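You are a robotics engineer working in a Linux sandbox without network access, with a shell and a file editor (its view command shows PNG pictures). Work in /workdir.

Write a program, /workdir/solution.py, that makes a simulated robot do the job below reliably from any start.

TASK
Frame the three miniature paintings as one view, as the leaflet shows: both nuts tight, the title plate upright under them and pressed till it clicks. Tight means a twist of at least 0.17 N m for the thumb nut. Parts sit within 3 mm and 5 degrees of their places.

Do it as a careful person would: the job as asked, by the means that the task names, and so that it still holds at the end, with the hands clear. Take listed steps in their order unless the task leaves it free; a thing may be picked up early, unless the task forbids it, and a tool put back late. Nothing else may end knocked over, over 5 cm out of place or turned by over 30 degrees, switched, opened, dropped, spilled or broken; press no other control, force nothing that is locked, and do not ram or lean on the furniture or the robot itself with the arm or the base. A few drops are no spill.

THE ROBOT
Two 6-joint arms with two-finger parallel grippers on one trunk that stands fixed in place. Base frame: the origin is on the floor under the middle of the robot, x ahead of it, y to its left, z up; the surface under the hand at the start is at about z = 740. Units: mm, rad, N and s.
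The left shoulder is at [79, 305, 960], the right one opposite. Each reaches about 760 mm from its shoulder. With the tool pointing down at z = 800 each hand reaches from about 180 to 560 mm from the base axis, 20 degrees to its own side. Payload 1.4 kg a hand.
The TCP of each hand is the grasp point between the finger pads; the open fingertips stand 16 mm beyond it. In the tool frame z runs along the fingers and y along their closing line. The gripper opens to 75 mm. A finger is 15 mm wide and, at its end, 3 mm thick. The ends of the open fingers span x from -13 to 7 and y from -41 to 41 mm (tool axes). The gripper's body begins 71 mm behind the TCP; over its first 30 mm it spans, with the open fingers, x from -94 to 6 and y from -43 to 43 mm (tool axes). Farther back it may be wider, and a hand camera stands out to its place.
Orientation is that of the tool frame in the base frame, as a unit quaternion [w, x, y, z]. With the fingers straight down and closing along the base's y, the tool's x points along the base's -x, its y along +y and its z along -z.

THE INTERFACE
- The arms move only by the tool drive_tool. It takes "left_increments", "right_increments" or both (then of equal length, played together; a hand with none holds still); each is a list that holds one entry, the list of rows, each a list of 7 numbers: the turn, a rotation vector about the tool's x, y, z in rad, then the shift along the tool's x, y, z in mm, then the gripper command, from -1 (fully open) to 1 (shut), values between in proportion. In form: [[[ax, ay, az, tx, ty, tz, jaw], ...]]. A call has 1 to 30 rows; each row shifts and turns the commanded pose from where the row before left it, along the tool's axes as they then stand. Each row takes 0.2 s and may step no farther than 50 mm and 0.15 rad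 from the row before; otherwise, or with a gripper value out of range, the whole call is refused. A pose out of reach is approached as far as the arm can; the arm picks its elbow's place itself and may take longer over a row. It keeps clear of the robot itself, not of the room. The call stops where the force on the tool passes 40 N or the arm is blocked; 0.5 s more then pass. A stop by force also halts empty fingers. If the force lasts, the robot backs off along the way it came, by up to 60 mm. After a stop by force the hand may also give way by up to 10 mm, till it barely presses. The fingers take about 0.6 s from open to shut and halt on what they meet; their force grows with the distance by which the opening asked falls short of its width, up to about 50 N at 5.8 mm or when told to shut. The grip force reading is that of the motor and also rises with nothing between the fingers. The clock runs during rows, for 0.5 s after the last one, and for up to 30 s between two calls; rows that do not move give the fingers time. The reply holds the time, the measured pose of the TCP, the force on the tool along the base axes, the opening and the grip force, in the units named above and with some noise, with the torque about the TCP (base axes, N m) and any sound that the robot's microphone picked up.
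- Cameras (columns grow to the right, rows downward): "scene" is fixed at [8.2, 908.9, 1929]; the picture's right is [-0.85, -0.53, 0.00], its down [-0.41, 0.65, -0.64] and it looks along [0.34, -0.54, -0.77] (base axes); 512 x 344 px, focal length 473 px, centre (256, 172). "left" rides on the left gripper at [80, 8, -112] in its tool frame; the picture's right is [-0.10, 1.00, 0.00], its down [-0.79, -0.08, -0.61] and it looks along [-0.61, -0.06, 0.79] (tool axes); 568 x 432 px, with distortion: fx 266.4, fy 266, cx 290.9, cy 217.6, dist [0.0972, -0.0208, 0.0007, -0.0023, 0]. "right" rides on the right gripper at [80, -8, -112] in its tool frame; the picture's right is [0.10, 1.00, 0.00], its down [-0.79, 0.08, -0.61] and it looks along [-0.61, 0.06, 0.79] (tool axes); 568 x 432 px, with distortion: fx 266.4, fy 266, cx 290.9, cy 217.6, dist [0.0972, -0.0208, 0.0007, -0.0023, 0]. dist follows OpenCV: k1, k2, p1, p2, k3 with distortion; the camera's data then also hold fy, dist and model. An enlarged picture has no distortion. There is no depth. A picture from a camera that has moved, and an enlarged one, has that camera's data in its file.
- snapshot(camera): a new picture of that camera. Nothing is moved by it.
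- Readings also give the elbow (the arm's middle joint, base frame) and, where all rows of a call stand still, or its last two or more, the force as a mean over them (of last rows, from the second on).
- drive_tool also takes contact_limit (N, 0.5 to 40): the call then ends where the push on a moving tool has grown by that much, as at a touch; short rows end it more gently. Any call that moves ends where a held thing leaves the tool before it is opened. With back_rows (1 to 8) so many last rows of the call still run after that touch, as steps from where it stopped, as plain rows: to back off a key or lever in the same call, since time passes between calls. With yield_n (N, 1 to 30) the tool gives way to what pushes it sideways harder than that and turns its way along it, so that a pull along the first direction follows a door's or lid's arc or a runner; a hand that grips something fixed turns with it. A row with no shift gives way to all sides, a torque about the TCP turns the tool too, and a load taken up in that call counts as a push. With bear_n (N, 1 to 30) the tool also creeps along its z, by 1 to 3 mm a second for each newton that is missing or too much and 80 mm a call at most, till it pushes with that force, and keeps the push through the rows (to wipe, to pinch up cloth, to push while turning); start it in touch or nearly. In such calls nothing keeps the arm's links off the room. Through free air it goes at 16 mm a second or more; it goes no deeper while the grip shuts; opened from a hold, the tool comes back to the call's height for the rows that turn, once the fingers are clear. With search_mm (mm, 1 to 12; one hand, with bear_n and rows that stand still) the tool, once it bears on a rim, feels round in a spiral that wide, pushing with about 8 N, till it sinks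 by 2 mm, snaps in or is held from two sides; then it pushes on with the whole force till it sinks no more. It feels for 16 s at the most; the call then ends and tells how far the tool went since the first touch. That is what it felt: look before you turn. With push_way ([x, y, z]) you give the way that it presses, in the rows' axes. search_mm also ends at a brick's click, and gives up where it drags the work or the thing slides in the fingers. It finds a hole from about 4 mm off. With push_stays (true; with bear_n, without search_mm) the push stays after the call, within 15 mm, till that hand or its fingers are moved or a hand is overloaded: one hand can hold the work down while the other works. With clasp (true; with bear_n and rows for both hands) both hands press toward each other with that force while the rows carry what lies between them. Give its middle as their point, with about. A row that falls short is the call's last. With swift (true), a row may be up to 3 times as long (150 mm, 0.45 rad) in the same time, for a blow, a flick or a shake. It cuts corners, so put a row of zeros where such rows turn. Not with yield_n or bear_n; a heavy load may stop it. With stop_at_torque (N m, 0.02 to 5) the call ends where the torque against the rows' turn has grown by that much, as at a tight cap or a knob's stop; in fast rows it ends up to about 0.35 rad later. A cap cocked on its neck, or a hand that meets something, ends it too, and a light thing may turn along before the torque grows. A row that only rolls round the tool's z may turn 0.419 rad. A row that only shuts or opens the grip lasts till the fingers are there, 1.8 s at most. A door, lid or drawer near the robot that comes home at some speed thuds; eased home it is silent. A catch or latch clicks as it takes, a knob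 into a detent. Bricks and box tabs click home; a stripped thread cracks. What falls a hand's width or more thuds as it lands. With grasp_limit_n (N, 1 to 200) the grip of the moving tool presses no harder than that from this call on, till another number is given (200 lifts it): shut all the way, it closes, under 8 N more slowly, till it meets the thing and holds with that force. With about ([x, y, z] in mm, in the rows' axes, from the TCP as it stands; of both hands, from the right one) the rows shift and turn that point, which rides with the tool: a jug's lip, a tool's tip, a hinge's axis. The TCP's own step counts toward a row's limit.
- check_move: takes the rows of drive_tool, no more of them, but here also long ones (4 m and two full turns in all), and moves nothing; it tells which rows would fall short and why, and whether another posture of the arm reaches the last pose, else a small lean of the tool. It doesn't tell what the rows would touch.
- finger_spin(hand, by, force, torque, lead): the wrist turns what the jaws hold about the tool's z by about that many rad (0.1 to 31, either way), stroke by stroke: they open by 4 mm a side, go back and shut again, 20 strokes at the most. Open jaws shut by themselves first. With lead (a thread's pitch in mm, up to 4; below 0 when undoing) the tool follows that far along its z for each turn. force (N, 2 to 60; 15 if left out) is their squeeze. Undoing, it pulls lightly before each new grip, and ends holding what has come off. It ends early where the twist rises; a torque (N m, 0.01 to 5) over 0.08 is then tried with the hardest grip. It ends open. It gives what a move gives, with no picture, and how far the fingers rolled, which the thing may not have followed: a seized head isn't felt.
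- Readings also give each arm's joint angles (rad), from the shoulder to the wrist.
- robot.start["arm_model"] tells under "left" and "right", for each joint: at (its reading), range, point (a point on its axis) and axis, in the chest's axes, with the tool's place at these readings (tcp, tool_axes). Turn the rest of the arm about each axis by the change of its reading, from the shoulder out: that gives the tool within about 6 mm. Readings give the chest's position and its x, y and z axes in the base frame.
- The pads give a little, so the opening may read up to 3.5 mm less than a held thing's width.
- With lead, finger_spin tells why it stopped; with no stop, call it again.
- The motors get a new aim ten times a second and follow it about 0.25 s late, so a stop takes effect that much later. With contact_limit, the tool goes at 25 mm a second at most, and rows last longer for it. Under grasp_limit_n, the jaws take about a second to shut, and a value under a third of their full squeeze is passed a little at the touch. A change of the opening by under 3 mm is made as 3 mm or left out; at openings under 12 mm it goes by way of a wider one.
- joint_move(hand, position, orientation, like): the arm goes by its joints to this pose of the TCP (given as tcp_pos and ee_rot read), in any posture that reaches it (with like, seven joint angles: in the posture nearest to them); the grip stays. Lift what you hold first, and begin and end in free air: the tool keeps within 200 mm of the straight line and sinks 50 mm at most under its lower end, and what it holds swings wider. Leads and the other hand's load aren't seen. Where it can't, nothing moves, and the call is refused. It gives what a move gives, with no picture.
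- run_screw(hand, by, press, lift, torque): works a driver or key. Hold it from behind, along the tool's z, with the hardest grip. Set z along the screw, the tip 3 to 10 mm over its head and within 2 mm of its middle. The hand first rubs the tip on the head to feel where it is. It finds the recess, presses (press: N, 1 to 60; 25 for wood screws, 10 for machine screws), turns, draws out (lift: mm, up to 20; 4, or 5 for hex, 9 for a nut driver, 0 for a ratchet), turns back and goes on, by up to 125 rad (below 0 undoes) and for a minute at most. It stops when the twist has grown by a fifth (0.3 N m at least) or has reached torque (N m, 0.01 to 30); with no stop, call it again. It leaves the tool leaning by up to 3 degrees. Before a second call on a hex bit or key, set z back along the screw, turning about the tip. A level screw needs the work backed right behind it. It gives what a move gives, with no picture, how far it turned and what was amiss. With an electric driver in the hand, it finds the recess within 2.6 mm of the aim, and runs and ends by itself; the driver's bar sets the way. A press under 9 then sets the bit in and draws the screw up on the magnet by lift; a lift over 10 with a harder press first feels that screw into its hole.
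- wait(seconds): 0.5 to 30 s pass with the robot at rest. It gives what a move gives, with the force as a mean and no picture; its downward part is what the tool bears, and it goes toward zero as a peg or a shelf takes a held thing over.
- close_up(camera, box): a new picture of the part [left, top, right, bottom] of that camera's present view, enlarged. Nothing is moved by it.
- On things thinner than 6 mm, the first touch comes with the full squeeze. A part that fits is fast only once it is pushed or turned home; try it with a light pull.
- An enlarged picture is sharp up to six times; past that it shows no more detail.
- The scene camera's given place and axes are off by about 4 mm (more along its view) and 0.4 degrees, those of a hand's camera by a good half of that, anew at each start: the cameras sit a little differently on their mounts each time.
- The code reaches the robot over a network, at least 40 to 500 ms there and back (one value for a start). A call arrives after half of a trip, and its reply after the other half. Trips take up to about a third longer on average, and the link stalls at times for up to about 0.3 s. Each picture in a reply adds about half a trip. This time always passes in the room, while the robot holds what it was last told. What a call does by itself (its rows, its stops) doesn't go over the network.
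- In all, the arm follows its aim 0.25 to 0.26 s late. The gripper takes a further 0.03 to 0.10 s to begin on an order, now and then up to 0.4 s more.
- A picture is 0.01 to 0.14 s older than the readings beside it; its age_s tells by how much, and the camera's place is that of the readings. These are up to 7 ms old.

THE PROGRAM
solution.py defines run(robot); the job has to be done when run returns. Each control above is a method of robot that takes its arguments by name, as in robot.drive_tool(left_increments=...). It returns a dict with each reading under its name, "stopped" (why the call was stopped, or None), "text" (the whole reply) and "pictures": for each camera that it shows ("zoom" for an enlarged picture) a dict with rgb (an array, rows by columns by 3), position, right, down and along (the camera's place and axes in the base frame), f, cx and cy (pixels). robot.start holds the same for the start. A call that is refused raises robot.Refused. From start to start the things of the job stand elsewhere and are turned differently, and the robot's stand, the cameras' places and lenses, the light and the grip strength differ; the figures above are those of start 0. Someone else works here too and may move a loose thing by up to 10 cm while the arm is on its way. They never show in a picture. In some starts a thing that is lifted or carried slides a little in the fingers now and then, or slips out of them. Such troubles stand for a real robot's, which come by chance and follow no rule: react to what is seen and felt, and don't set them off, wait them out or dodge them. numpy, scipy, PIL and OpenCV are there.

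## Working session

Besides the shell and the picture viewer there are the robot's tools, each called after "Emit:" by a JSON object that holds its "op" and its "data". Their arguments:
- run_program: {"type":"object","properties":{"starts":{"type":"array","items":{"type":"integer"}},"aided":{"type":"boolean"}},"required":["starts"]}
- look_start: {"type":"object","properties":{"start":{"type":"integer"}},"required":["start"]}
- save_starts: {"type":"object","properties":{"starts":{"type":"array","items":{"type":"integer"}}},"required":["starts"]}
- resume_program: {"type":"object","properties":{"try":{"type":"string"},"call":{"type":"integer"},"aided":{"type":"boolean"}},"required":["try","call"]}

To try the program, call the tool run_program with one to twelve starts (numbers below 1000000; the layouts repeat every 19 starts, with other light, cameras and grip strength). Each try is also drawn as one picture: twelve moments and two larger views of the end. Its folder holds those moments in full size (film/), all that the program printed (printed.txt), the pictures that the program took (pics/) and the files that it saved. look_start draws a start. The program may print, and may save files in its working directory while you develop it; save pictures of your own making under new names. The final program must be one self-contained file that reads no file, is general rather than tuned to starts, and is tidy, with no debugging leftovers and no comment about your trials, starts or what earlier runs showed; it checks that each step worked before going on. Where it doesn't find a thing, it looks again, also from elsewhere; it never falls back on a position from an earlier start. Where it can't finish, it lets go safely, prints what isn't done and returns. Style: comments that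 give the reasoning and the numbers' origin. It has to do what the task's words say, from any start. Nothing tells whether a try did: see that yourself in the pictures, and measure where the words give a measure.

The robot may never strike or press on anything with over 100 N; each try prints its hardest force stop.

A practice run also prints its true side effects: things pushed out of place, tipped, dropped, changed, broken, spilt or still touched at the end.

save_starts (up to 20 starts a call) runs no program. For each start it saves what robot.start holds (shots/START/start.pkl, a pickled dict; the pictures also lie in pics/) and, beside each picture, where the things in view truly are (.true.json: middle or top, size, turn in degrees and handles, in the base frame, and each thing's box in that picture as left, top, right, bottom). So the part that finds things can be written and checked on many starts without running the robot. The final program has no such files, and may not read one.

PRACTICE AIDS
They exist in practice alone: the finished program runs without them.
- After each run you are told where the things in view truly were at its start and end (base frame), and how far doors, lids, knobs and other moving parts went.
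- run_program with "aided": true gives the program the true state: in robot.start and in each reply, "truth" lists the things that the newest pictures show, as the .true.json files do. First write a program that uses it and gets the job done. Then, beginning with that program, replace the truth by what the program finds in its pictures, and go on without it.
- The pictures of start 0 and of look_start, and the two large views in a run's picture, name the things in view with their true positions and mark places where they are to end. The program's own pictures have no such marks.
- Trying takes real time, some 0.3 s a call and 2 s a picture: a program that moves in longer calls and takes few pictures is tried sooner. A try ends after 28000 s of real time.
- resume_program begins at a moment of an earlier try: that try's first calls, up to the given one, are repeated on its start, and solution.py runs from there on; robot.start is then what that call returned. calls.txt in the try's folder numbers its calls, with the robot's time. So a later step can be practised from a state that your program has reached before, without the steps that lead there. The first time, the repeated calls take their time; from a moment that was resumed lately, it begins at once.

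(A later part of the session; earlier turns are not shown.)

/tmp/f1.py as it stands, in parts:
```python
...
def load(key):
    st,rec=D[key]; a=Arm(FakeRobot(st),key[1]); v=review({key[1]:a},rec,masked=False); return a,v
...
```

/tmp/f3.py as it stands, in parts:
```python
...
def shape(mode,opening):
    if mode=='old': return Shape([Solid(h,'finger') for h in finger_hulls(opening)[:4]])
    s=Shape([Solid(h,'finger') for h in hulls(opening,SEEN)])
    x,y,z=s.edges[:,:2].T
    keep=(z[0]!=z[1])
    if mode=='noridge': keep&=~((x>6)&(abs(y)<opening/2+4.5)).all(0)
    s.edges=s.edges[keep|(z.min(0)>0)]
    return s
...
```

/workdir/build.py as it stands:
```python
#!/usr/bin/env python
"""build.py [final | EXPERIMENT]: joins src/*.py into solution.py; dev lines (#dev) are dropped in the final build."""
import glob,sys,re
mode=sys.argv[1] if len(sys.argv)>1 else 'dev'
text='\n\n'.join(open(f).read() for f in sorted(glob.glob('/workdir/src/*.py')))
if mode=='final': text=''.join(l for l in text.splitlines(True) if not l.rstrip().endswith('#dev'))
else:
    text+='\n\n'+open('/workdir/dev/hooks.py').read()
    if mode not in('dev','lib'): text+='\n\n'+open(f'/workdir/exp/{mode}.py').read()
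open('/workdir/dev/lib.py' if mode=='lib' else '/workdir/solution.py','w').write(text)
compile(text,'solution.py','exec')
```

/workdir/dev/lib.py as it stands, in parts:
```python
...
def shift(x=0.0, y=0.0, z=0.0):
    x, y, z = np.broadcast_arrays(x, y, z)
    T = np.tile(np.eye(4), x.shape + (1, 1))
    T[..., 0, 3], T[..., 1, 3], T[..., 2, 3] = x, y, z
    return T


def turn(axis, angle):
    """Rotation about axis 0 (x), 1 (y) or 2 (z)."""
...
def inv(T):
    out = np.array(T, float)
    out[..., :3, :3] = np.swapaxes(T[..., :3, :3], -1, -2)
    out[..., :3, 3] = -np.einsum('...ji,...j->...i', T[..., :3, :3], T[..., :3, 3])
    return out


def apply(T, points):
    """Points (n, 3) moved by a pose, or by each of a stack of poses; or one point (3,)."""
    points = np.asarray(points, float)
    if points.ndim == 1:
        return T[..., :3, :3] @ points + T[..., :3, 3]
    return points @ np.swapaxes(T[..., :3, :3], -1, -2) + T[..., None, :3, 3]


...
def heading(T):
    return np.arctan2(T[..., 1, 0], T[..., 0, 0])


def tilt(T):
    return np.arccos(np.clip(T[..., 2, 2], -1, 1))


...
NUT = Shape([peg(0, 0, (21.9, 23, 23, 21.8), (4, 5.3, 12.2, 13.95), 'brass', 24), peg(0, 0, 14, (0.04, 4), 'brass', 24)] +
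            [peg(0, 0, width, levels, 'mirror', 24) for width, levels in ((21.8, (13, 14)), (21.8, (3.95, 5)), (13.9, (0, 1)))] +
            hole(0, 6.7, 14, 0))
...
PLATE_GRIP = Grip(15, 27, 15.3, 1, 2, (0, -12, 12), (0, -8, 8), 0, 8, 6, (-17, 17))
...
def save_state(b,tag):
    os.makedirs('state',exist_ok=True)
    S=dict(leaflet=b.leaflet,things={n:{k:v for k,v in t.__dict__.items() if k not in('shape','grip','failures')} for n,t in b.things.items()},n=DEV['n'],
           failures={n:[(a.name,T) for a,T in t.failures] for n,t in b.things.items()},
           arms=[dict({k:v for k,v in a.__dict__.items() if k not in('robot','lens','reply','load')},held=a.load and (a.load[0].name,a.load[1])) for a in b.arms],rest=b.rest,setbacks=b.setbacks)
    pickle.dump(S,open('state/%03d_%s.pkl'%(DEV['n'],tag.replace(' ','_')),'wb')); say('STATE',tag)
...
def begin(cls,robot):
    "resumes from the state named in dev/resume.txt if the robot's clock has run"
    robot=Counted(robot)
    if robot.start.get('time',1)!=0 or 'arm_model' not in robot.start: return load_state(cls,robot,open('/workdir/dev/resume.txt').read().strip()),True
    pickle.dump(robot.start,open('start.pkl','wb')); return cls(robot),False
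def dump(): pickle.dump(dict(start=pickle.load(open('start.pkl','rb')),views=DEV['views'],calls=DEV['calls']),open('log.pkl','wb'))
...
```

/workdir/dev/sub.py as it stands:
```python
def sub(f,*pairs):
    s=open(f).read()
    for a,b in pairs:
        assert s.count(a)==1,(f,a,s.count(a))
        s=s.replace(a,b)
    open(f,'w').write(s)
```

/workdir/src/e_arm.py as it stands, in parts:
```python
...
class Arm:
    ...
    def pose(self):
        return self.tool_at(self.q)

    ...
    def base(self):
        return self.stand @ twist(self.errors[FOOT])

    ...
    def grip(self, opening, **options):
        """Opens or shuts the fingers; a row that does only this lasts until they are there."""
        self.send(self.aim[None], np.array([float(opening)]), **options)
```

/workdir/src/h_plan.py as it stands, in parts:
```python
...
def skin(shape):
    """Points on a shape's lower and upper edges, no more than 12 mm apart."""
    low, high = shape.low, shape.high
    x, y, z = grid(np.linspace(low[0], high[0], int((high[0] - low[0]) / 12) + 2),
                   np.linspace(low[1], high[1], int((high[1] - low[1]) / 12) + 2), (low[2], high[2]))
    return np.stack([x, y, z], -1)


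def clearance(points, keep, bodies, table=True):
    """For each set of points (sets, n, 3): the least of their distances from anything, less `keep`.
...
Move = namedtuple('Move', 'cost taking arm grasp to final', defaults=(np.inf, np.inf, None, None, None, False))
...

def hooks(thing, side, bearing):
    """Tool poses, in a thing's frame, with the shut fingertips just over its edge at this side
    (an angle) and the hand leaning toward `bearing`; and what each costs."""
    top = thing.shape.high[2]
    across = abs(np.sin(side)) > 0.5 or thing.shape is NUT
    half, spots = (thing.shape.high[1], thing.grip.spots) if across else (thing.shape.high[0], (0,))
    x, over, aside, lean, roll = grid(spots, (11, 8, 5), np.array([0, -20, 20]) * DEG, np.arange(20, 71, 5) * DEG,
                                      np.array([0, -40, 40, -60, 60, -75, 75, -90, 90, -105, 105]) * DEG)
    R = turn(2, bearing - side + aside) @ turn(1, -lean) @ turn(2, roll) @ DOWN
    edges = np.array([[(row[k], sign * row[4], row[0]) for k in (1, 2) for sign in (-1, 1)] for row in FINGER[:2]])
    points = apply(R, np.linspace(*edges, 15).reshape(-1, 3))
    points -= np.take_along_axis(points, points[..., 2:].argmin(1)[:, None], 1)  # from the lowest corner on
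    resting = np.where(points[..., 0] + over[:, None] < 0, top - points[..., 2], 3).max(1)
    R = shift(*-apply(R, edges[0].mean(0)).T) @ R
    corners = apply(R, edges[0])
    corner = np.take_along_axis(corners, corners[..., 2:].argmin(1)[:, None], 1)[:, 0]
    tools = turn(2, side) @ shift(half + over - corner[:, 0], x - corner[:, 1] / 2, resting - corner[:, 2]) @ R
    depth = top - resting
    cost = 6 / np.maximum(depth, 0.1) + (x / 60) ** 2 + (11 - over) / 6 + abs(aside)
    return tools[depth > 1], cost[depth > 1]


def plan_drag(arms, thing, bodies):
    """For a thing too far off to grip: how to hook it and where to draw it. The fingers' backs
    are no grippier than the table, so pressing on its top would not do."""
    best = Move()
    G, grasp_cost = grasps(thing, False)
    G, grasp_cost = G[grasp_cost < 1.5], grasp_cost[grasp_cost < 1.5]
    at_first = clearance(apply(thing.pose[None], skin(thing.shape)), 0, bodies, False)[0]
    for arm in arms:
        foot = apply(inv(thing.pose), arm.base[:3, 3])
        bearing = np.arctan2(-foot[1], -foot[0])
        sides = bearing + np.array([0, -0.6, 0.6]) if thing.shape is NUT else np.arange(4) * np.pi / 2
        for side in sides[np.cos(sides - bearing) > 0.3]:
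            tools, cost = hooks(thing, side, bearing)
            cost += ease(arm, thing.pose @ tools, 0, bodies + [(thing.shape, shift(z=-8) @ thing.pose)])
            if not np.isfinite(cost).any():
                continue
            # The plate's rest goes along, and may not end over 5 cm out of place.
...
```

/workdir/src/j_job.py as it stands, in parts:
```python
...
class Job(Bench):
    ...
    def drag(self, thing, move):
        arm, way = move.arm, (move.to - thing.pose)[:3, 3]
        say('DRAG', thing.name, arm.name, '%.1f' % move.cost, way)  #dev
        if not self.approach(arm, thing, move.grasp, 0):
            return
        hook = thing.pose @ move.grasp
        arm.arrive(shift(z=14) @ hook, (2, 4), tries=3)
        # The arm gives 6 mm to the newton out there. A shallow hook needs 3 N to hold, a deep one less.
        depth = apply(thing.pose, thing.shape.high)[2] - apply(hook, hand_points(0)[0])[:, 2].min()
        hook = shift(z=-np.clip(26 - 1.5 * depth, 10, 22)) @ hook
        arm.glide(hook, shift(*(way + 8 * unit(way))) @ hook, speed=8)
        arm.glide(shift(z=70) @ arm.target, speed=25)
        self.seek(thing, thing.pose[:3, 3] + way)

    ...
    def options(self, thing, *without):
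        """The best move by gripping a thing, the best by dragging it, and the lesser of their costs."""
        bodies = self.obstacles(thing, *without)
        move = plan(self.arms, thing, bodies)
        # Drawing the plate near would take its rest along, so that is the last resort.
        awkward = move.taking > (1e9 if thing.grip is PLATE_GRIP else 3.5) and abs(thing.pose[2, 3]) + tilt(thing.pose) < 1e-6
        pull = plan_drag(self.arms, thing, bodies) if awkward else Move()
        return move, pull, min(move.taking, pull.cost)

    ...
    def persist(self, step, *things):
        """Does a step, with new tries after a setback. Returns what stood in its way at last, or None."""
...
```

View /workdir/runs/048_start1031/film.png

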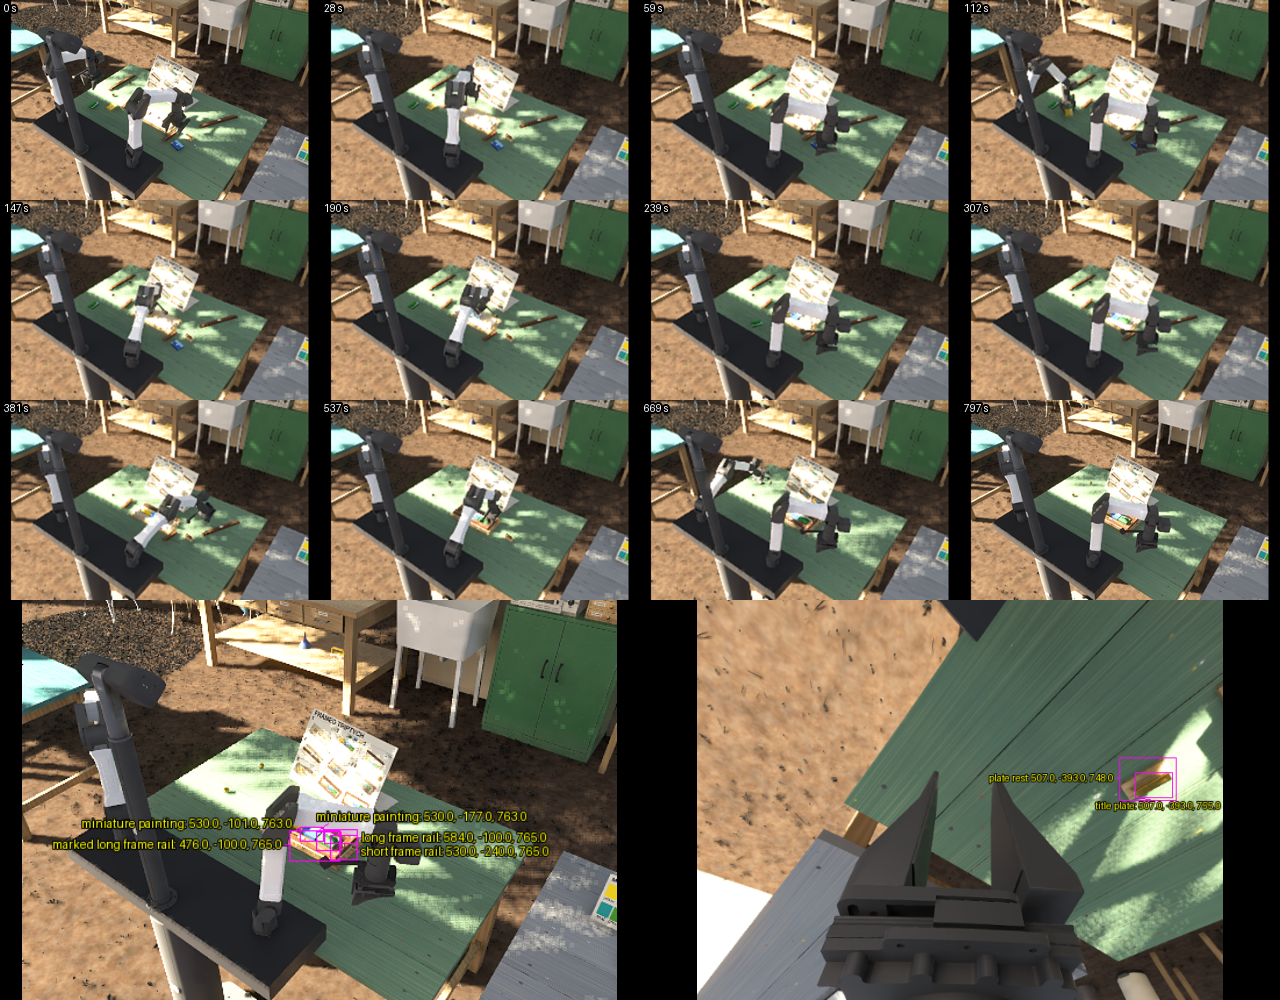

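```bash
cd /workdir; cat > /tmp/n2.py <<'E'
import cv2,glob,numpy as np,os,json
p=np.array([748,332,748.]); ims=[]
for f in sorted(glob.glob('/workdir/runs/048_start1031/pics/*.json')):
    j=json.load(open(f))
    if 'scene' in f or 'position' not in j: continue
    d=p-j['position']; z=d@j['along']
    if z<40 or np.linalg.norm(d)>420: continue
    u=j['cx']+j['f']*(d@j['right'])/z; v=j['cy']+j['f']*(d@j['down'])/z
    if 0<u<568 and 0<v<400:
        im=cv2.imread(f.replace('.json','.png')); k=z/j['f']*1.5
        A=np.array([[k,0,140-k*u],[0,k,110-k*v]]); im=cv2.warpAffine(im,A,(280,220),flags=cv2.INTER_CUBIC)
        cv2.putText(im,os.path.basename(f)[:-5],(4,214),0,.5,(0,0,255),2); ims.append(im)
print(len(ims)); ims=ims[:30]; ims+=[0*ims[0]]*(-len(ims)%6)
cv2.imwrite('/tmp/m.png',np.vstack([np.hstack(ims[i:i+6]) for i in range(0,len(ims),6)]))
E
./py /tmp/n2.py; sed -n 1,94p src/i_bench.py; sed -n 136,260p src/i_bench.py
```

```text
37
# ---------------------------------------------------------------------------------------------
# The bench: what is known of it, how the arms get about on it and how they look at it.

class Setback(Exception):
    """A step did not come out as meant; it may be tried again."""


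# Survey poses, from an arm's foot: bearing (degrees, outward), distance, height, lean (degrees).
# At that height the hand passes over the parts, and at that distance it stays short of the leaflet.
PARK = (55, 240, 20, -5)
SURVEY = [(40, 420, 0, 22), (8, 420, 0, 22), (-25, 420, 0, 22), (-55, 400, 0, 15), (-50, 250, 20, -5), (0, 250, 20, -5)]
SECOND_SURVEY = [(60, 400, 0, 15), (25, 340, 20, 25), (-10, 440, 0, 30), (-40, 440, 0, 30), (-70, 340, 20, 15), (-25, 280, 20, 5)]


class Bench:
    def __init__(self, robot):
        self.arms = [Arm(robot, name) for name in ('left', 'right')]
        self.things = all_things()
        self.leaflet = self.rest = None  # their poses; the rest counts on its own once the plate is off it
        self.setbacks, self.trouble = 0, None  # how many there were, and the last one until it is put right

    def bodies(self, *but):
        """All that is known to stand or lie on the table, but for these things."""
        fixed = [(shape, T) for shape, T in ((BOARD, HERE), (LEAFLET, self.leaflet), (REST, self.rest)) if T is not None]
        return fixed + [(t.shape, t.pose) for t in self.things.values() if t.pose is not None and t not in but]

    def obstacles(self, *but):
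        arm = self.arms[0]
        return self.bodies(*but) + [(SHELF, arm.base @ inv(arm.foot))]

    # ----- getting about

    @staticmethod
    def station(arm, bearing, distance, height, lean):
        return arm.base @ turn(2, bearing * DEG * arm.outward) @ shift(distance, 0, height) @ turn(1, -lean * DEG) @ DOWN

    def park(self, arm):
        if not arm.parked:
            self.go(arm, self.station(arm, *PARK))
            arm.parked = True

    def go(self, arm, goal, jaw=None):
        arm.jaw = arm.jaw if jaw is None else jaw
        bodies = self.obstacles(*(arm.load or ())[:1])
        # The plate is too flat to be got out of those gaps again, so it is carried round the frame's front.
        path = route(arm, goal, bodies, [(WELL, HERE)]) if arm.load and arm.load[0].grip in PLATE_GRIPS else None
        path = route(arm, goal, bodies) if path is None else path
        if path is None:
            raise Setback('no free way for the %s arm' % arm.name)
        arm.bias = np.zeros(6)
        trouble = arm.follow(path, 32 if arm.load else 46, rest=1)
        if trouble:
            raise Setback('the %s arm was stopped: %s' % (arm.name, trouble))

    def travel(self, arm, goal, jaw=None):
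        """One arm works at a time; the other waits out of its way."""
        self.park(self.arms[arm is self.arms[0]])
        self.go(arm, goal, jaw)

    # ----- the first look round

    def sweep(self, arm, stations):
        """Pictures from these stations. After each setback they lie a little elsewhere, and so does the glare."""
        views = []
        for bearing, *rest in stations:
            self.travel(arm, self.station(arm, bearing + 8 * np.sin(GOLDEN_ANGLE * self.setbacks), *rest), 75)
            views.append(arm.snapshot())
        return views

    def sight_board(self, arm, view, wide):
        """Fits the board in a view and lets the arm's model learn from it."""
        tool, others = arm.tool_at(arm.place(view).q), self.bodies()[1:]
        zoom = view.f / arm.lens.f
        starts = search(view, BOARD, HERE, planar(24, 3, np.arange(-6, 7, 2) * DEG), blur=3 * zoom) if wide else [HERE]
        reaches = np.geomspace(20 * zoom, 3, 5).round()
        fit = max((refine([view], BOARD, HERE, [15] * 3 + [0.07] * 3, others, tool, start, reaches) for start in starts),
                  key=lambda f: f.support, default=Fit(HERE))
        show_fit(fit, 'board')  #dev
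        say('sight', '%.2f %d' % (fit.score, fit.support), pp(fit.pose))  #dev
        if fit.score > 0.35 and fit.support > 40:
            arm.learn(view, fit, tool)

    def find_board(self, arm, views):
        """Sets the arm's frame by the board."""
        table, stand, errors = TableMap([arm.place(v) for v in views], (50, 0), (550, 300), 8), arm.stand, arm.errors.copy()
        for _, T in table.match(table.share('card', 'wood'), table.share('table'), (342, 170), np.arange(-24, 25, 4) * DEG, 3):
            arm.stand, arm.errors, arm.sightings = inv(T) @ stand, errors.copy(), []
            for view in best_views([arm.place(v) for v in views], BOARD, HERE, 5):
                self.sight_board(arm, view, len(arm.sightings) < 2)
            say('board', len(arm.sightings), pp(arm.foot @ inv(arm.base)))  #dev
            if len(arm.sightings) >= 2 and np.sort(arm.misfit)[1] < 5:
                return True
        arm.stand, arm.errors, arm.sightings = stand, errors, []
        return False
                raise Setback('the %s camera did not find the board' % arm.name)
            say('misfit', arm.misfit)  #dev
        views = [arm.place(v) for arm in self.arms for v in views[arm]]
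        self.leaflet = refine(views, LEAFLET, self.leaflet, [6, 6, 0.3, 0.003, 0.003, 0.02], gap=12).pose
        if self.find_parts(views) < 0.45:
            self.find_parts(views + [view for arm in self.arms for view in self.sweep(arm, SECOND_SURVEY)])
        for kind in 'rail', 'nut':  # of two like parts, the one lying more to the left goes to the left
            left, right = self.things['left ' + kind], self.things['right ' + kind]
            if left.pose is not None and right.pose is not None and left.pose[0, 3] > right.pose[0, 3]:
                left.pose, right.pose = right.pose, left.pose

    # ----- finding the parts

    def find_parts(self, views):
        """Looks for all parts in a map made from these views. Returns the lowest of their scores."""
        for view in views:
            view.hide([apply(inv(view.arm.place(view).pose) @ self.leaflet, LEAFLET.solids[0].points)], 2)
        table, scores, things = TableMap(views), [], list(self.things.values())
        for thing in things:
            thing.pose = None
        # In the sun the yellow painting and the plate's rest look alike, so the surer of the two chooses first.
        things[2:4] = sorted(things[2:4], key=lambda thing: -locate(thing, views, table, self.bodies()).score)
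        # Once the others are accounted for, one whose colours do not show is looked for by its shape alone.
        for by_colour, thing in itertools.product((True, False), things):
            if thing.pose is not None:
                continue
            fit = locate(thing, views, table, self.bodies(), by_colour)
            scores.append(fit.score)
            say('find', thing.name, '%.2f' % fit.score, fit.pose is not None and pp(fit.pose))  #dev
            if fit.score > 0.35:
                # Lettering cannot be read from afar; until it is, the plate is taken to face the robot.
                up = fit.pose[0, 0] if thing.grip is PLATE_GRIP else uprightness(views, thing, fit.pose)
                thing.pose = fit.pose @ HALF_TURN if up < 0 else fit.pose
        self.sort_long_rails(things, views)
        return min(scores)

    def sort_long_rails(self, sought, views):
        """The long rails differ by the label alone, so one may have been taken for the other."""
        rails = plain, marked = self.things['plain rail'], self.things['marked rail']
        fresh = [rail in sought and rail.pose is not None for rail in rails]
        contrast = [label_contrast(views, rail.pose) if new else np.nan for rail, new in zip(rails, fresh)]
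        say('labels', np.array(contrast))  #dev
        if np.isfinite(contrast).all():
            if contrast[0] > contrast[1]:
                plain.pose, marked.pose = marked.pose, plain.pose
        elif not plain.placed and (contrast[0] > 0.33 or contrast[1] < 0.17):
            plain.pose, marked.pose = marked.pose if fresh[1] else None, plain.pose if fresh[0] else None

    def nearest_arm(self, place):
        return min(self.arms, key=lambda arm: length(arm.base[:2, 3] - place[:2]))

    def look_round(self, around):
        """Pictures of a place, one by one, then sets of pictures of the whole table."""
        arm, last = self.nearest_arm(around), []
        points = np.stack(grid(*[c + np.arange(-120, 121, 40) for c in around[:2]], [10]), -1)
        for rolls in (0, -45, 45), (-90, -45), (45, 90):
            pose = vantage(arm, points, self.obstacles(), rolls, last)
            if pose is not None:
                self.travel(arm, pose, 75)
                last = [arm.snapshot()]
                yield last, (330, 330)
        for stations, arm in itertools.product((SURVEY, SECOND_SURVEY), (arm, self.arms[arm is self.arms[0]])):
            yield self.sweep(arm, stations), np.add((720, 470), abs(around[:2]))

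    def examine(self, thing, T, eye):
        """Looks closely, from two sides, at what an eye saw at T. Returns the thing's fit there, and the views."""
        arm, others, views = self.nearest_arm(T[:3, 3]), self.bodies(thing), []
        pose = laid(thing.shape, shift(z=12) @ T @ shift(*-thing.shape.centre), others, eye)
        points = np.concatenate([apply(shift(*d) @ pose, skin(thing.shape)) for d in 16 * np.vstack([np.eye(3), -np.eye(3)[:2]])])
        for _ in range(2):
            tool = vantage(arm, points, self.obstacles(thing) + [(thing.shape, shift(z=15) @ pose)], unlike=views)
            if tool is not None:
                self.travel(arm, tool, 75)
                views.append(arm.close_up(points))
        note_examine(thing, views, T, eye, others)  #dev
        fit = how_it_lies(thing, views, T, eye, others)
        show_lie(thing, fit)  #dev
        return fit, views

    def seek(self, thing, around):
        """Looks for a thing that is not where it was thought, and sees how it lies."""
        thing.pose, thing.last_seen, thing.just_found = None, around, True
        if thing.grip in PLATE_GRIPS:  # from near by, its brass shows better than its pale rest
            thing.grip, thing.size, thing.colours = END_GRIP if thing.shape is PLATE else PLATE_GRIP, (48, 14), ('brass',)
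        best, witnesses, tried = Fit(None), [], []
        for number, (views, reach) in enumerate(self.look_round(around)):
            # A find counts by its colours and by its edges, each 0.7 if all is well. In poor light neither is.
            good, enough = 0.5, max(0.5 - 0.04 * number, 0.3)
            for score, T in likely_places(thing, views, self.bodies(), around, reach)[:3]:
                say('likely %.2f' % score, pp(T))  #dev
                promising = best.score < good and np.sqrt(0.7 * score) > max(enough, 1.2 * best.score)
                if promising and all(length((T - other)[:2, 3]) > 15 for other in tried):
                    tried.append(T)
                    eye = min((view.pose[:3, 3] for view in views), key=lambda eye: length(eye - T[:3, 3]))
                    fit, close = self.examine(thing, T, eye)
                    fit.score = np.sqrt(fit.score * score)
                    if fit.score > best.score:
                        best, witnesses = fit, close
            if best.score >= enough:
                thing.pose = best.pose
                if tilt(thing.pose) < 0.4:
                    self.sort_long_rails([thing], witnesses)
                if thing.pose is not None:
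                    return
                best = Fit(None)
        raise Setback('the %s was not found' % thing.name)

    def look(self, arm, thing, slack):
        """Fits a thing, which should be near the fingers, in a close picture."""
        spots = apply(thing.pose, skin(thing.shape))
        spots = spots[length(spots - apply(arm.pose, (0, 0, 30))) < 130]
        if not len(spots):
            return Fit(thing.pose), None
        view = arm.close_up(np.concatenate([spots + d for d in np.vstack([np.eye(3)[:2], -np.eye(3)[:2]]) * (slack + 2)]))
        spread = [8, 8, 3, 0.01, 0.01, 0.15]
        fit = fit_near(view, thing.shape, thing.pose, self.bodies(thing), slack, spread, level_frame(thing.pose))
        if fit.outlines:
            # One picture tells little of distance: bright rims blur, which puts things 0.8 mm too low on
            # average and 3 mm in harsh light. So most of a small difference in height is not believed.
            middle = fit.outlines[0].points.mean(0)
            off = apply(fit.pose, middle)[2] - apply(thing.pose, middle)[2] + 0.8
            fit.pose = slid(fit.pose, view.pose[:3, 3], apply(fit.pose, middle), 0.8 - np.clip(0.7 * off, -2.5, 2.5))
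        show_fit(fit, thing.name)  #dev
        say('look', thing.name, '%.2f %d' % (fit.score, fit.support), pp(inv(thing.pose) @ fit.pose))  #dev
        return fit, view
```

View /tmp/m.png

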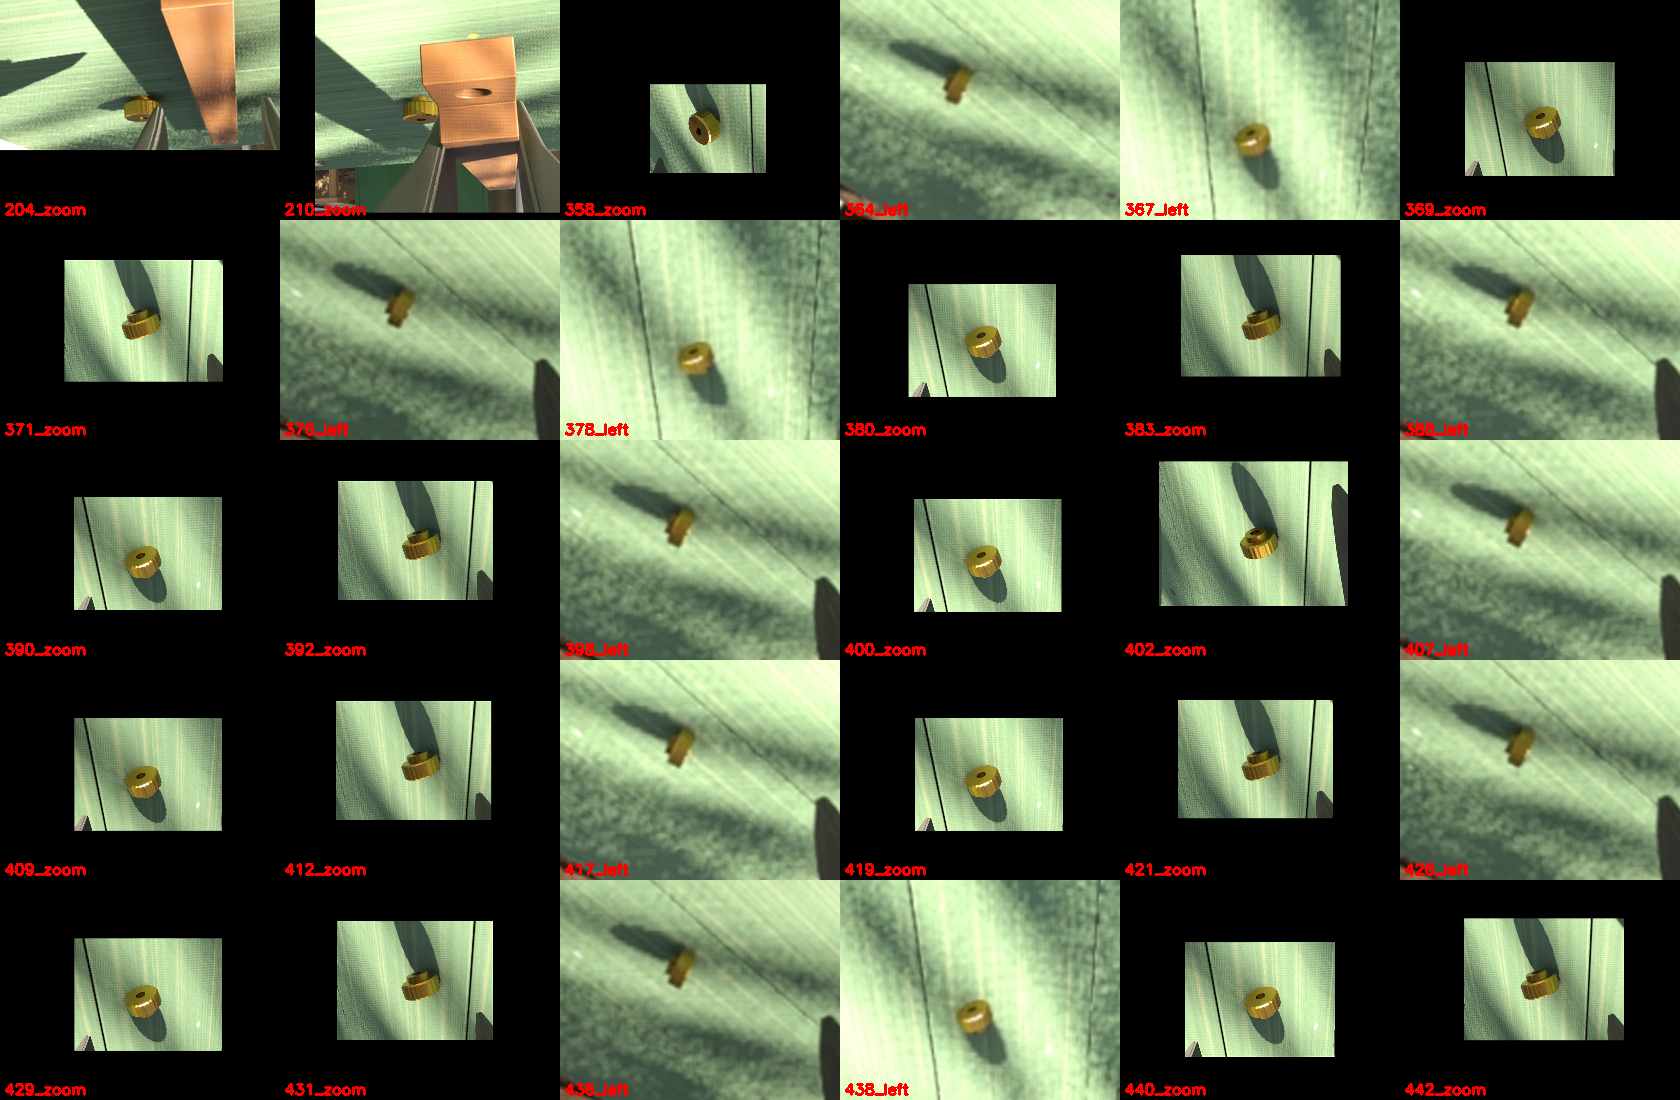

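```bash
cd /workdir; sed -n 28,111p src/a_math.py; grep -n "def levelled" -A12 src/*.py; grep -n "def laid" -A25 src/*.py; cat exp/survey.py exp/all.py exp/drag.py; cat dev/resume.txt; sed -n 335,372p runs/048_start1031/calls.txt; grep -n "stop" runs/048_start1026/calls.txt | head
```

```text
    T[..., 0, 3], T[..., 1, 3], T[..., 2, 3] = x, y, z
    return T


def turn(axis, angle):
    """Rotation about axis 0 (x), 1 (y) or 2 (z)."""
    angle = np.asarray(angle, float)
    T = np.tile(np.eye(4), angle.shape + (1, 1))
    i, j = (axis + 1) % 3, (axis + 2) % 3
    T[..., i, i] = T[..., j, j] = np.cos(angle)
    T[..., j, i] = np.sin(angle)
    T[..., i, j] = -np.sin(angle)
    return T


def inv(T):
    out = np.array(T, float)
    out[..., :3, :3] = np.swapaxes(T[..., :3, :3], -1, -2)
    out[..., :3, 3] = -np.einsum('...ji,...j->...i', T[..., :3, :3], T[..., :3, 3])
    return out


def apply(T, points):
    """Points (n, 3) moved by a pose, or by each of a stack of poses; or one point (3,)."""
    points = np.asarray(points, float)
    if points.ndim == 1:
        return T[..., :3, :3] @ points + T[..., :3, 3]
    return points @ np.swapaxes(T[..., :3, :3], -1, -2) + T[..., None, :3, 3]


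def twist(d):
    """The pose of six numbers: a shift and a rotation vector."""
    d = np.asarray(d, float)
    T = shift(d[..., 0], d[..., 1], d[..., 2])
    T[..., :3, :3] = Rotation.from_rotvec(d[..., 3:]).as_matrix()
    return T


def untwist(T):
    return np.concatenate([T[..., :3, 3], Rotation.from_matrix(T[..., :3, :3]).as_rotvec()], -1)


def length(v):
    return np.linalg.norm(v, axis=-1)


def unit(v):
    return v / (length(v)[..., None] + 1e-12)


def wrap(angle):
    return (angle + np.pi) % (2 * np.pi) - np.pi


def heading(T):
    return np.arctan2(T[..., 1, 0], T[..., 0, 0])


def tilt(T):
    return np.arccos(np.clip(T[..., 2, 2], -1, 1))


def levelled(T):
    """A pose that is nearly flat on the table, laid quite flat on it."""
    return shift(z=-T[2, 3]) @ level_frame(T) if abs(T[2, 3]) < 4 and tilt(T) < 0.06 else T


def level_frame(T):
    return shift(*T[:3, 3]) @ turn(2, heading(T))


def way_up(tool):
    """The steepest direction along the pads of a tool."""
    return unit(UP - tool[:3, 1] * tool[2, 1])


def slid(T, eye, point, rise):
    """T moved along the line of sight from an eye through a point, till it is higher by so much."""
    return shift(*(point - eye) * rise / (point - eye)[2]) @ T


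def grid(*axes):
    """All combinations of the axes' values, as one flat array for each axis."""
    return [a.ravel() for a in np.meshgrid(*axes, indexing='ij')]
src/a_math.py:90:def levelled(T):
src/a_math.py-91-    """A pose that is nearly flat on the table, laid quite flat on it."""
src/a_math.py-92-    return shift(z=-T[2, 3]) @ level_frame(T) if abs(T[2, 3]) < 4 and tilt(T) < 0.06 else T
src/a_math.py-93-
src/a_math.py-94-
src/a_math.py-95-def level_frame(T):
src/a_math.py-96-    return shift(*T[:3, 3]) @ turn(2, heading(T))
src/a_math.py-97-
src/a_math.py-98-
src/a_math.py-99-def way_up(tool):
src/a_math.py-100-    """The steepest direction along the pads of a tool."""
src/a_math.py-101-    return unit(UP - tool[:3, 1] * tool[2, 1])
src/a_math.py-102-
src/g_things.py:213:def laid(shape, T, others, eye):
src/g_things.py-214-    """T moved along the line of sight from an eye until the shape rests on the table or on other bodies."""
src/g_things.py-215-    points = np.concatenate([shape.points, np.linspace(shape.edges[:, 0], shape.edges[:, 1], 13)[1:-1:2].reshape(-1, 3)])
src/g_things.py-216-    points = points[::len(points) // 300 + 1]
src/g_things.py-217-    for _ in range(2):
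src/g_things.py-218-        rises = np.arange(0, 60, 2.0) - apply(T, shape.points)[:, 2].min()
src/g_things.py-219-        clear = clearance(apply(shift(z=rises) @ T, points), 0, others, table=False) > -1
src/g_things.py-220-        T = slid(T, eye, apply(T, shape.centre), rises[clear.argmax()])
src/g_things.py-221-    return T
src/g_things.py-222-
src/g_things.py-223-
src/g_things.py-224-def guesses(thing, T, others, eye):
src/g_things.py-225-    """The ways in which a thing may lie that an eye sees at T: the pose, how far that may be off, and a weight
src/g_things.py-226-    that favours the plain ways. Near other bodies it may lie on them, or lean on them at any angle."""
src/g_things.py-227-    shape, random = thing.shape, np.random.default_rng(0)
src/g_things.py-228-    step = 30 if shape is NUT else 180 if thing.slim else 90  # the map tells only a slim thing's heading
src/g_things.py-229-    lays = [turn(2, spin * DEG) @ turn(0, lay * DEG) for lay in thing.grip.lays
src/g_things.py-230-            for spin in range(0, 1 if shape is NUT and lay % 180 == 0 else 360, step)]
src/g_things.py-231-    ways = [(R, (), [12, 12, 0.5, 0.006, 0.006, 0.4], 1.15) for R in lays]
src/g_things.py-232-    if clearance(apply(T, skin(shape))[None], 0, others, table=False)[0] < 25:
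src/g_things.py-233-        spread = np.array([0.35, min(20 / thing.size[0], 0.35)])
src/g_things.py-234-        ways += [(R, others, [12, 12, 8, 0.02, 0.02, 0.4], 1.08) for R in lays]
src/g_things.py-235-        ways += [(twist([0, 0, 0, *random.normal(0, spread), 0]) @ lays[random.integers(len(lays) if k % 2 else 2)],
src/g_things.py-236-                  others, [12, 12, 10, *spread, 0.4], 1.0) for k in range(40)]
src/g_things.py-237-    return [(laid(shape, shift(z=12) @ T @ R @ shift(*-shape.centre), under, eye), np.array(spread), weight)
src/g_things.py-238-            for R, under, spread, weight in ways]
def run(robot):
    robot=Counted(robot); arms=[Arm(robot,h) for h in('left','right')]; scene=[]
    def at(a,az,r,z,lean,roll=0,side=0):
        return a.foot@turn(2,az*DEG*a.outward)@shift(r,0,z-960)@turn(1,-lean*DEG)@turn(0,side*DEG)@turn(2,roll*DEG)@DOWN
    def park(a): a.follow([a.joints(at(a,55,240,980,-5))],48)
    try:
        for a in arms: park(a)
        scene.append(robot.snapshot(camera='scene')['pictures']['scene'])
        for a in arms:
            DEV['tag']='survey'
            a.snapshot()
            for p in ((40,420,960,22),(8,420,960,22),(-25,420,960,22),(-55,400,960,15),(-50,250,980,-5),(0,250,980,-5)):
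                a.follow([a.joints(at(a,*p))],48,rest=1); a.snapshot()
                if p[0]==0:
                    DEV['tag']='finger'; a.close_up(apply(a.pose,np.concatenate(finger_hulls(75)[::3])),masked=False)
            DEV['tag']='calib'
            b=np.array([505,-100])-a.foot[:2,3]; az=np.arctan2(b[1],b[0])/DEG*a.outward; r=length(b)
            for p in ((az-4*a.outward,min(r-20,490),880,12,-85),(az,min(r-20,500),870,25,0,15),(az+4*a.outward,min(r-20,490),880,12,85)):
                a.follow([a.joints(at(a,*p))],48,rest=1); a.snapshot()
            a.follow([a.joints(at(a,0,250,980,-5))],48); park(a)
    finally: dev_save(robot,scene=scene)
def run(robot):
    b,resumed=begin(Job,robot)
    trouble=None
    try:
        if not resumed: trouble=b.persist(b.survey); save_state(b,'survey')
        elif any(a.load for a in b.arms) or 'setback' in open('/workdir/dev/resume.txt').read(): b.trouble='resumed'
        for step,n in b.steps():
            t=b.things[n]
            if trouble or (t.placed and n!='plate') or n in SKIP: continue
            say('=====',n); trouble=b.persist(step,t); save_state(b,n)
        b.persist(b.withdraw)
        say('GAVE UP %s'%trouble if trouble else 'DONE'); print('GAVE UP %s'%trouble if trouble else 'Done.')
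    finally: dump(); save_state(b,'end')
SKIP=()
def run(robot):
    b,resumed=begin(Bench,robot)
    try:
        if not resumed: b.survey(); save_state(b,'survey')
        for t in b.things.values():
            if t.goal is None or t.pose is None or t.name=='plate': continue
            if 'nut' in t.name: t.alike=t.alike[::6]
            if plan(b.arms,t,b.obstacles(t)).arm: continue
            m=plan_drag(b.arms,t,b.obstacles(t)); a=m.arm
            say('DRAG',t.name,pp(t.pose),'cost',m.cost)
            if a is None: continue
            say(a.name,pp(m.to),'tilt %.0f'%(180-tilt(m.grasp)/DEG),a.joints(t.pose@m.grasp)/DEG,a.room(t.pose@m.grasp))
            d=m.to@inv(t.pose)
            b.travel(a,a.within_reach(shift(z=40)@t.pose@m.grasp),0)
            f,v=b.look(a,t,8)
            if f.score>.3: t.pose=f.pose
            P=t.pose@m.grasp
            a.glide(shift(z=14)@P); a.settle(shift(z=14)@P,(2,4),tries=3)
            for z in (0,-10,-20):
                a.glide(shift(z=z)@P,rest=2); say('press',z,(a.pose-P)[:3,3],force(a))
            a.snapshot()
            for k in (.25,.5,1):
                Q=shift(*(k*d[:3,3]))@P; a.glide(shift(z=-20)@Q,speed=8); say('drag',k,(a.pose-Q)[:3,3],force(a))
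            a.snapshot()
            a.glide(shift(z=40)@Q); a.grip(75); t.pose=d@t.pose
            f,v=b.look(a,t,20)
            if f.score>.3: t.pose=f.pose
        for a in b.arms: b.park(a)
    finally: dump()
/workdir/runs/038_start108/state/793_setback.pkl
335 587.6 s snapshot
336 592.7 s drive_tool
337 592.8 s snapshot
338 595.0 s drive_tool
339 595.1 s close_up
340 601.2 s drive_tool
341 601.2 s close_up
342 607.7 s drive_tool
343 608.4 s drive_tool
344 609.8 s drive_tool
345 612.4 s drive_tool
346 612.5 s snapshot
347 617.6 s drive_tool
348 617.6 s close_up
349 623.7 s drive_tool
350 623.8 s close_up
351 630.9 s drive_tool
352 631.6 s drive_tool
353 633.1 s drive_tool
354 635.7 s drive_tool
355 635.8 s snapshot
356 640.9 s drive_tool
357 640.9 s close_up
358 647.0 s drive_tool
359 647.0 s close_up
360 653.2 s drive_tool
361 654.0 s drive_tool
362 655.4 s drive_tool
363 658.0 s drive_tool
364 658.0 s snapshot
365 663.1 s drive_tool
366 663.2 s close_up
367 669.2 s drive_tool
368 669.3 s close_up
369 675.5 s drive_tool
370 676.2 s drive_tool
371 677.6 s drive_tool
372 680.2 s drive_tool
```

```bash
cd /workdir; cat > /tmp/e3.py <<'E'
import sys; sys.path.insert(0,'/workdir/dev')
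from sub import sub
sub('/workdir/src/h_plan.py',
('''def hooks(thing, side, bearing):
    """Tool poses, in a thing's frame, with the shut fingertips just over its edge at this side
    (an angle) and the hand leaning toward `bearing`; and what each costs."""
    top = thing.shape.high[2]
    across = abs(np.sin(side)) > 0.5 or thing.shape is NUT
    half, spots = (thing.shape.high[1], thing.grip.spots) if across else (thing.shape.high[0], (0,))
''','''def stance(thing):
    """A level frame on the table under a thing's middle, however it lies, in the thing's own frame."""
    middle = apply(thing.pose, (thing.shape.low + thing.shape.high) / 2)
    return inv(thing.pose) @ shift(*middle[:2]) @ turn(2, heading(thing.pose))


def hooks(thing, side, bearing):
    """Tool poses, in a thing's frame, with the shut fingertips just over its edge at this side
    (an angle in its stance) and the hand leaning toward `bearing`; and what each costs."""
    frame = stance(thing) @ turn(2, side)
    half, _, top = apply(inv(frame), thing.shape.points).max(0)
    spots = thing.grip.spots if abs(np.sin(side)) > 0.5 else (0,)
'''),
("    tools = turn(2, side) @ shift(half + over","    tools = frame @ shift(half + over"),
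("    G, grasp_cost = G[grasp_cost < 1.5], grasp_cost[grasp_cost < 1.5]","    G, grasp_cost = stance(thing) @ G[grasp_cost < 1.5], grasp_cost[grasp_cost < 1.5]"),
("        foot = apply(inv(thing.pose), arm.base[:3, 3])","        foot = apply(inv(thing.pose @ stance(thing)), arm.base[:3, 3])"))
sub('/workdir/src/j_job.py',
("depth = apply(thing.pose, thing.shape.high)[2] - ","depth = apply(thing.pose, thing.shape.points)[:, 2].max() - "),
('''        # Drawing the plate near would take its rest along, so that is the last resort.
        awkward = move.taking > (1e9 if thing.grip is PLATE_GRIP else 3.5) and abs(thing.pose[2, 3]) + tilt(thing.pose) < 1e-6
        pull = plan_drag(self.arms, thing, bodies) if awkward else Move()
''','''        # Drawing the plate near would take its rest along, so that is the last resort. A thing that has fallen over
        # costs twice as much to take wherever it lies; it is drawn only if it does not lean on anything.
        level = abs(thing.pose[2, 3]) + tilt(thing.pose) < 1e-6
        awkward = move.taking > (1e9 if thing.grip is PLATE_GRIP else 3.5 if level else 7)
        free = level or clearance(apply(thing.pose[None], skin(thing.shape)), 2, bodies, table=False)[0] > 0
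        pull = plan_drag(self.arms, thing, bodies) if awkward and free else Move()
'''))
E
./py /tmp/e3.py; ./build.py lib
cat > exp/surv.py <<'E'
def run(robot):
    b,resumed=begin(Job,robot)
    try: b.persist(b.survey); b.persist(b.withdraw); save_state(b,'survey')
    finally: dump()
E
./build.py surv
```

```text
(no output)
```

Emit:
{"op": "run_program", "data": {"starts": [1031], "aided": true}}

```text
start 1031: the program ran to its end; ended at 90 s after 43 calls; force stops 0; side effects: none; picture: runs/049_start1031/film.png
truly, at the start (base frame, mm): miniature painting middle [426.0, 232.0, 748.0], turned 179.0 degrees; miniature painting middle [400.0, -374.0, 748.0], turned -107.0 degrees; miniature painting middle [359.0, 361.0, 748.0], turned -173.0 degrees; marked long frame rail middle [765.0, -482.0, 750.0], turned -32.0 degrees; long frame rail middle [721.0, 393.0, 750.0], turned 176.0 degrees; short frame rail middle [521.0, 164.0, 750.0], turned -175.0 degrees; short frame rail middle [439.0, -289.0, 750.0], turned -10.0 degrees; thumb nut middle [750.0, 340.0, 747.0], turned 74.0 degrees; thumb nut middle [540.0, 329.0, 747.0], turned -103.0 degrees; title plate middle [507.0, -393.0, 755.0], turned -97.0 degrees; plate rest middle [507.0, -393.0, 748.0], turned -97.0 degrees; backing board middle [530.0, -100.0, 767.0], turned -90.0 degrees
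truly, at the end (base frame, mm): miniature painting middle [426.0, 232.0, 748.0], turned 179.0 degrees; miniature painting middle [400.0, -374.0, 748.0], turned -107.0 degrees; miniature painting middle [359.0, 361.0, 748.0], turned -173.0 degrees; marked long frame rail middle [765.0, -482.0, 750.0], turned -32.0 degrees; long frame rail middle [721.0, 393.0, 750.0], turned 176.0 degrees; short frame rail middle [521.0, 164.0, 750.0], turned -175.0 degrees; short frame rail middle [439.0, -289.0, 750.0], turned -10.0 degrees; thumb nut middle [540.0, 329.0, 747.0], turned -103.0 degrees; title plate middle [507.0, -393.0, 755.0], turned -97.0 degrees; plate rest middle [507.0, -393.0, 748.0], turned -97.0 degrees
```

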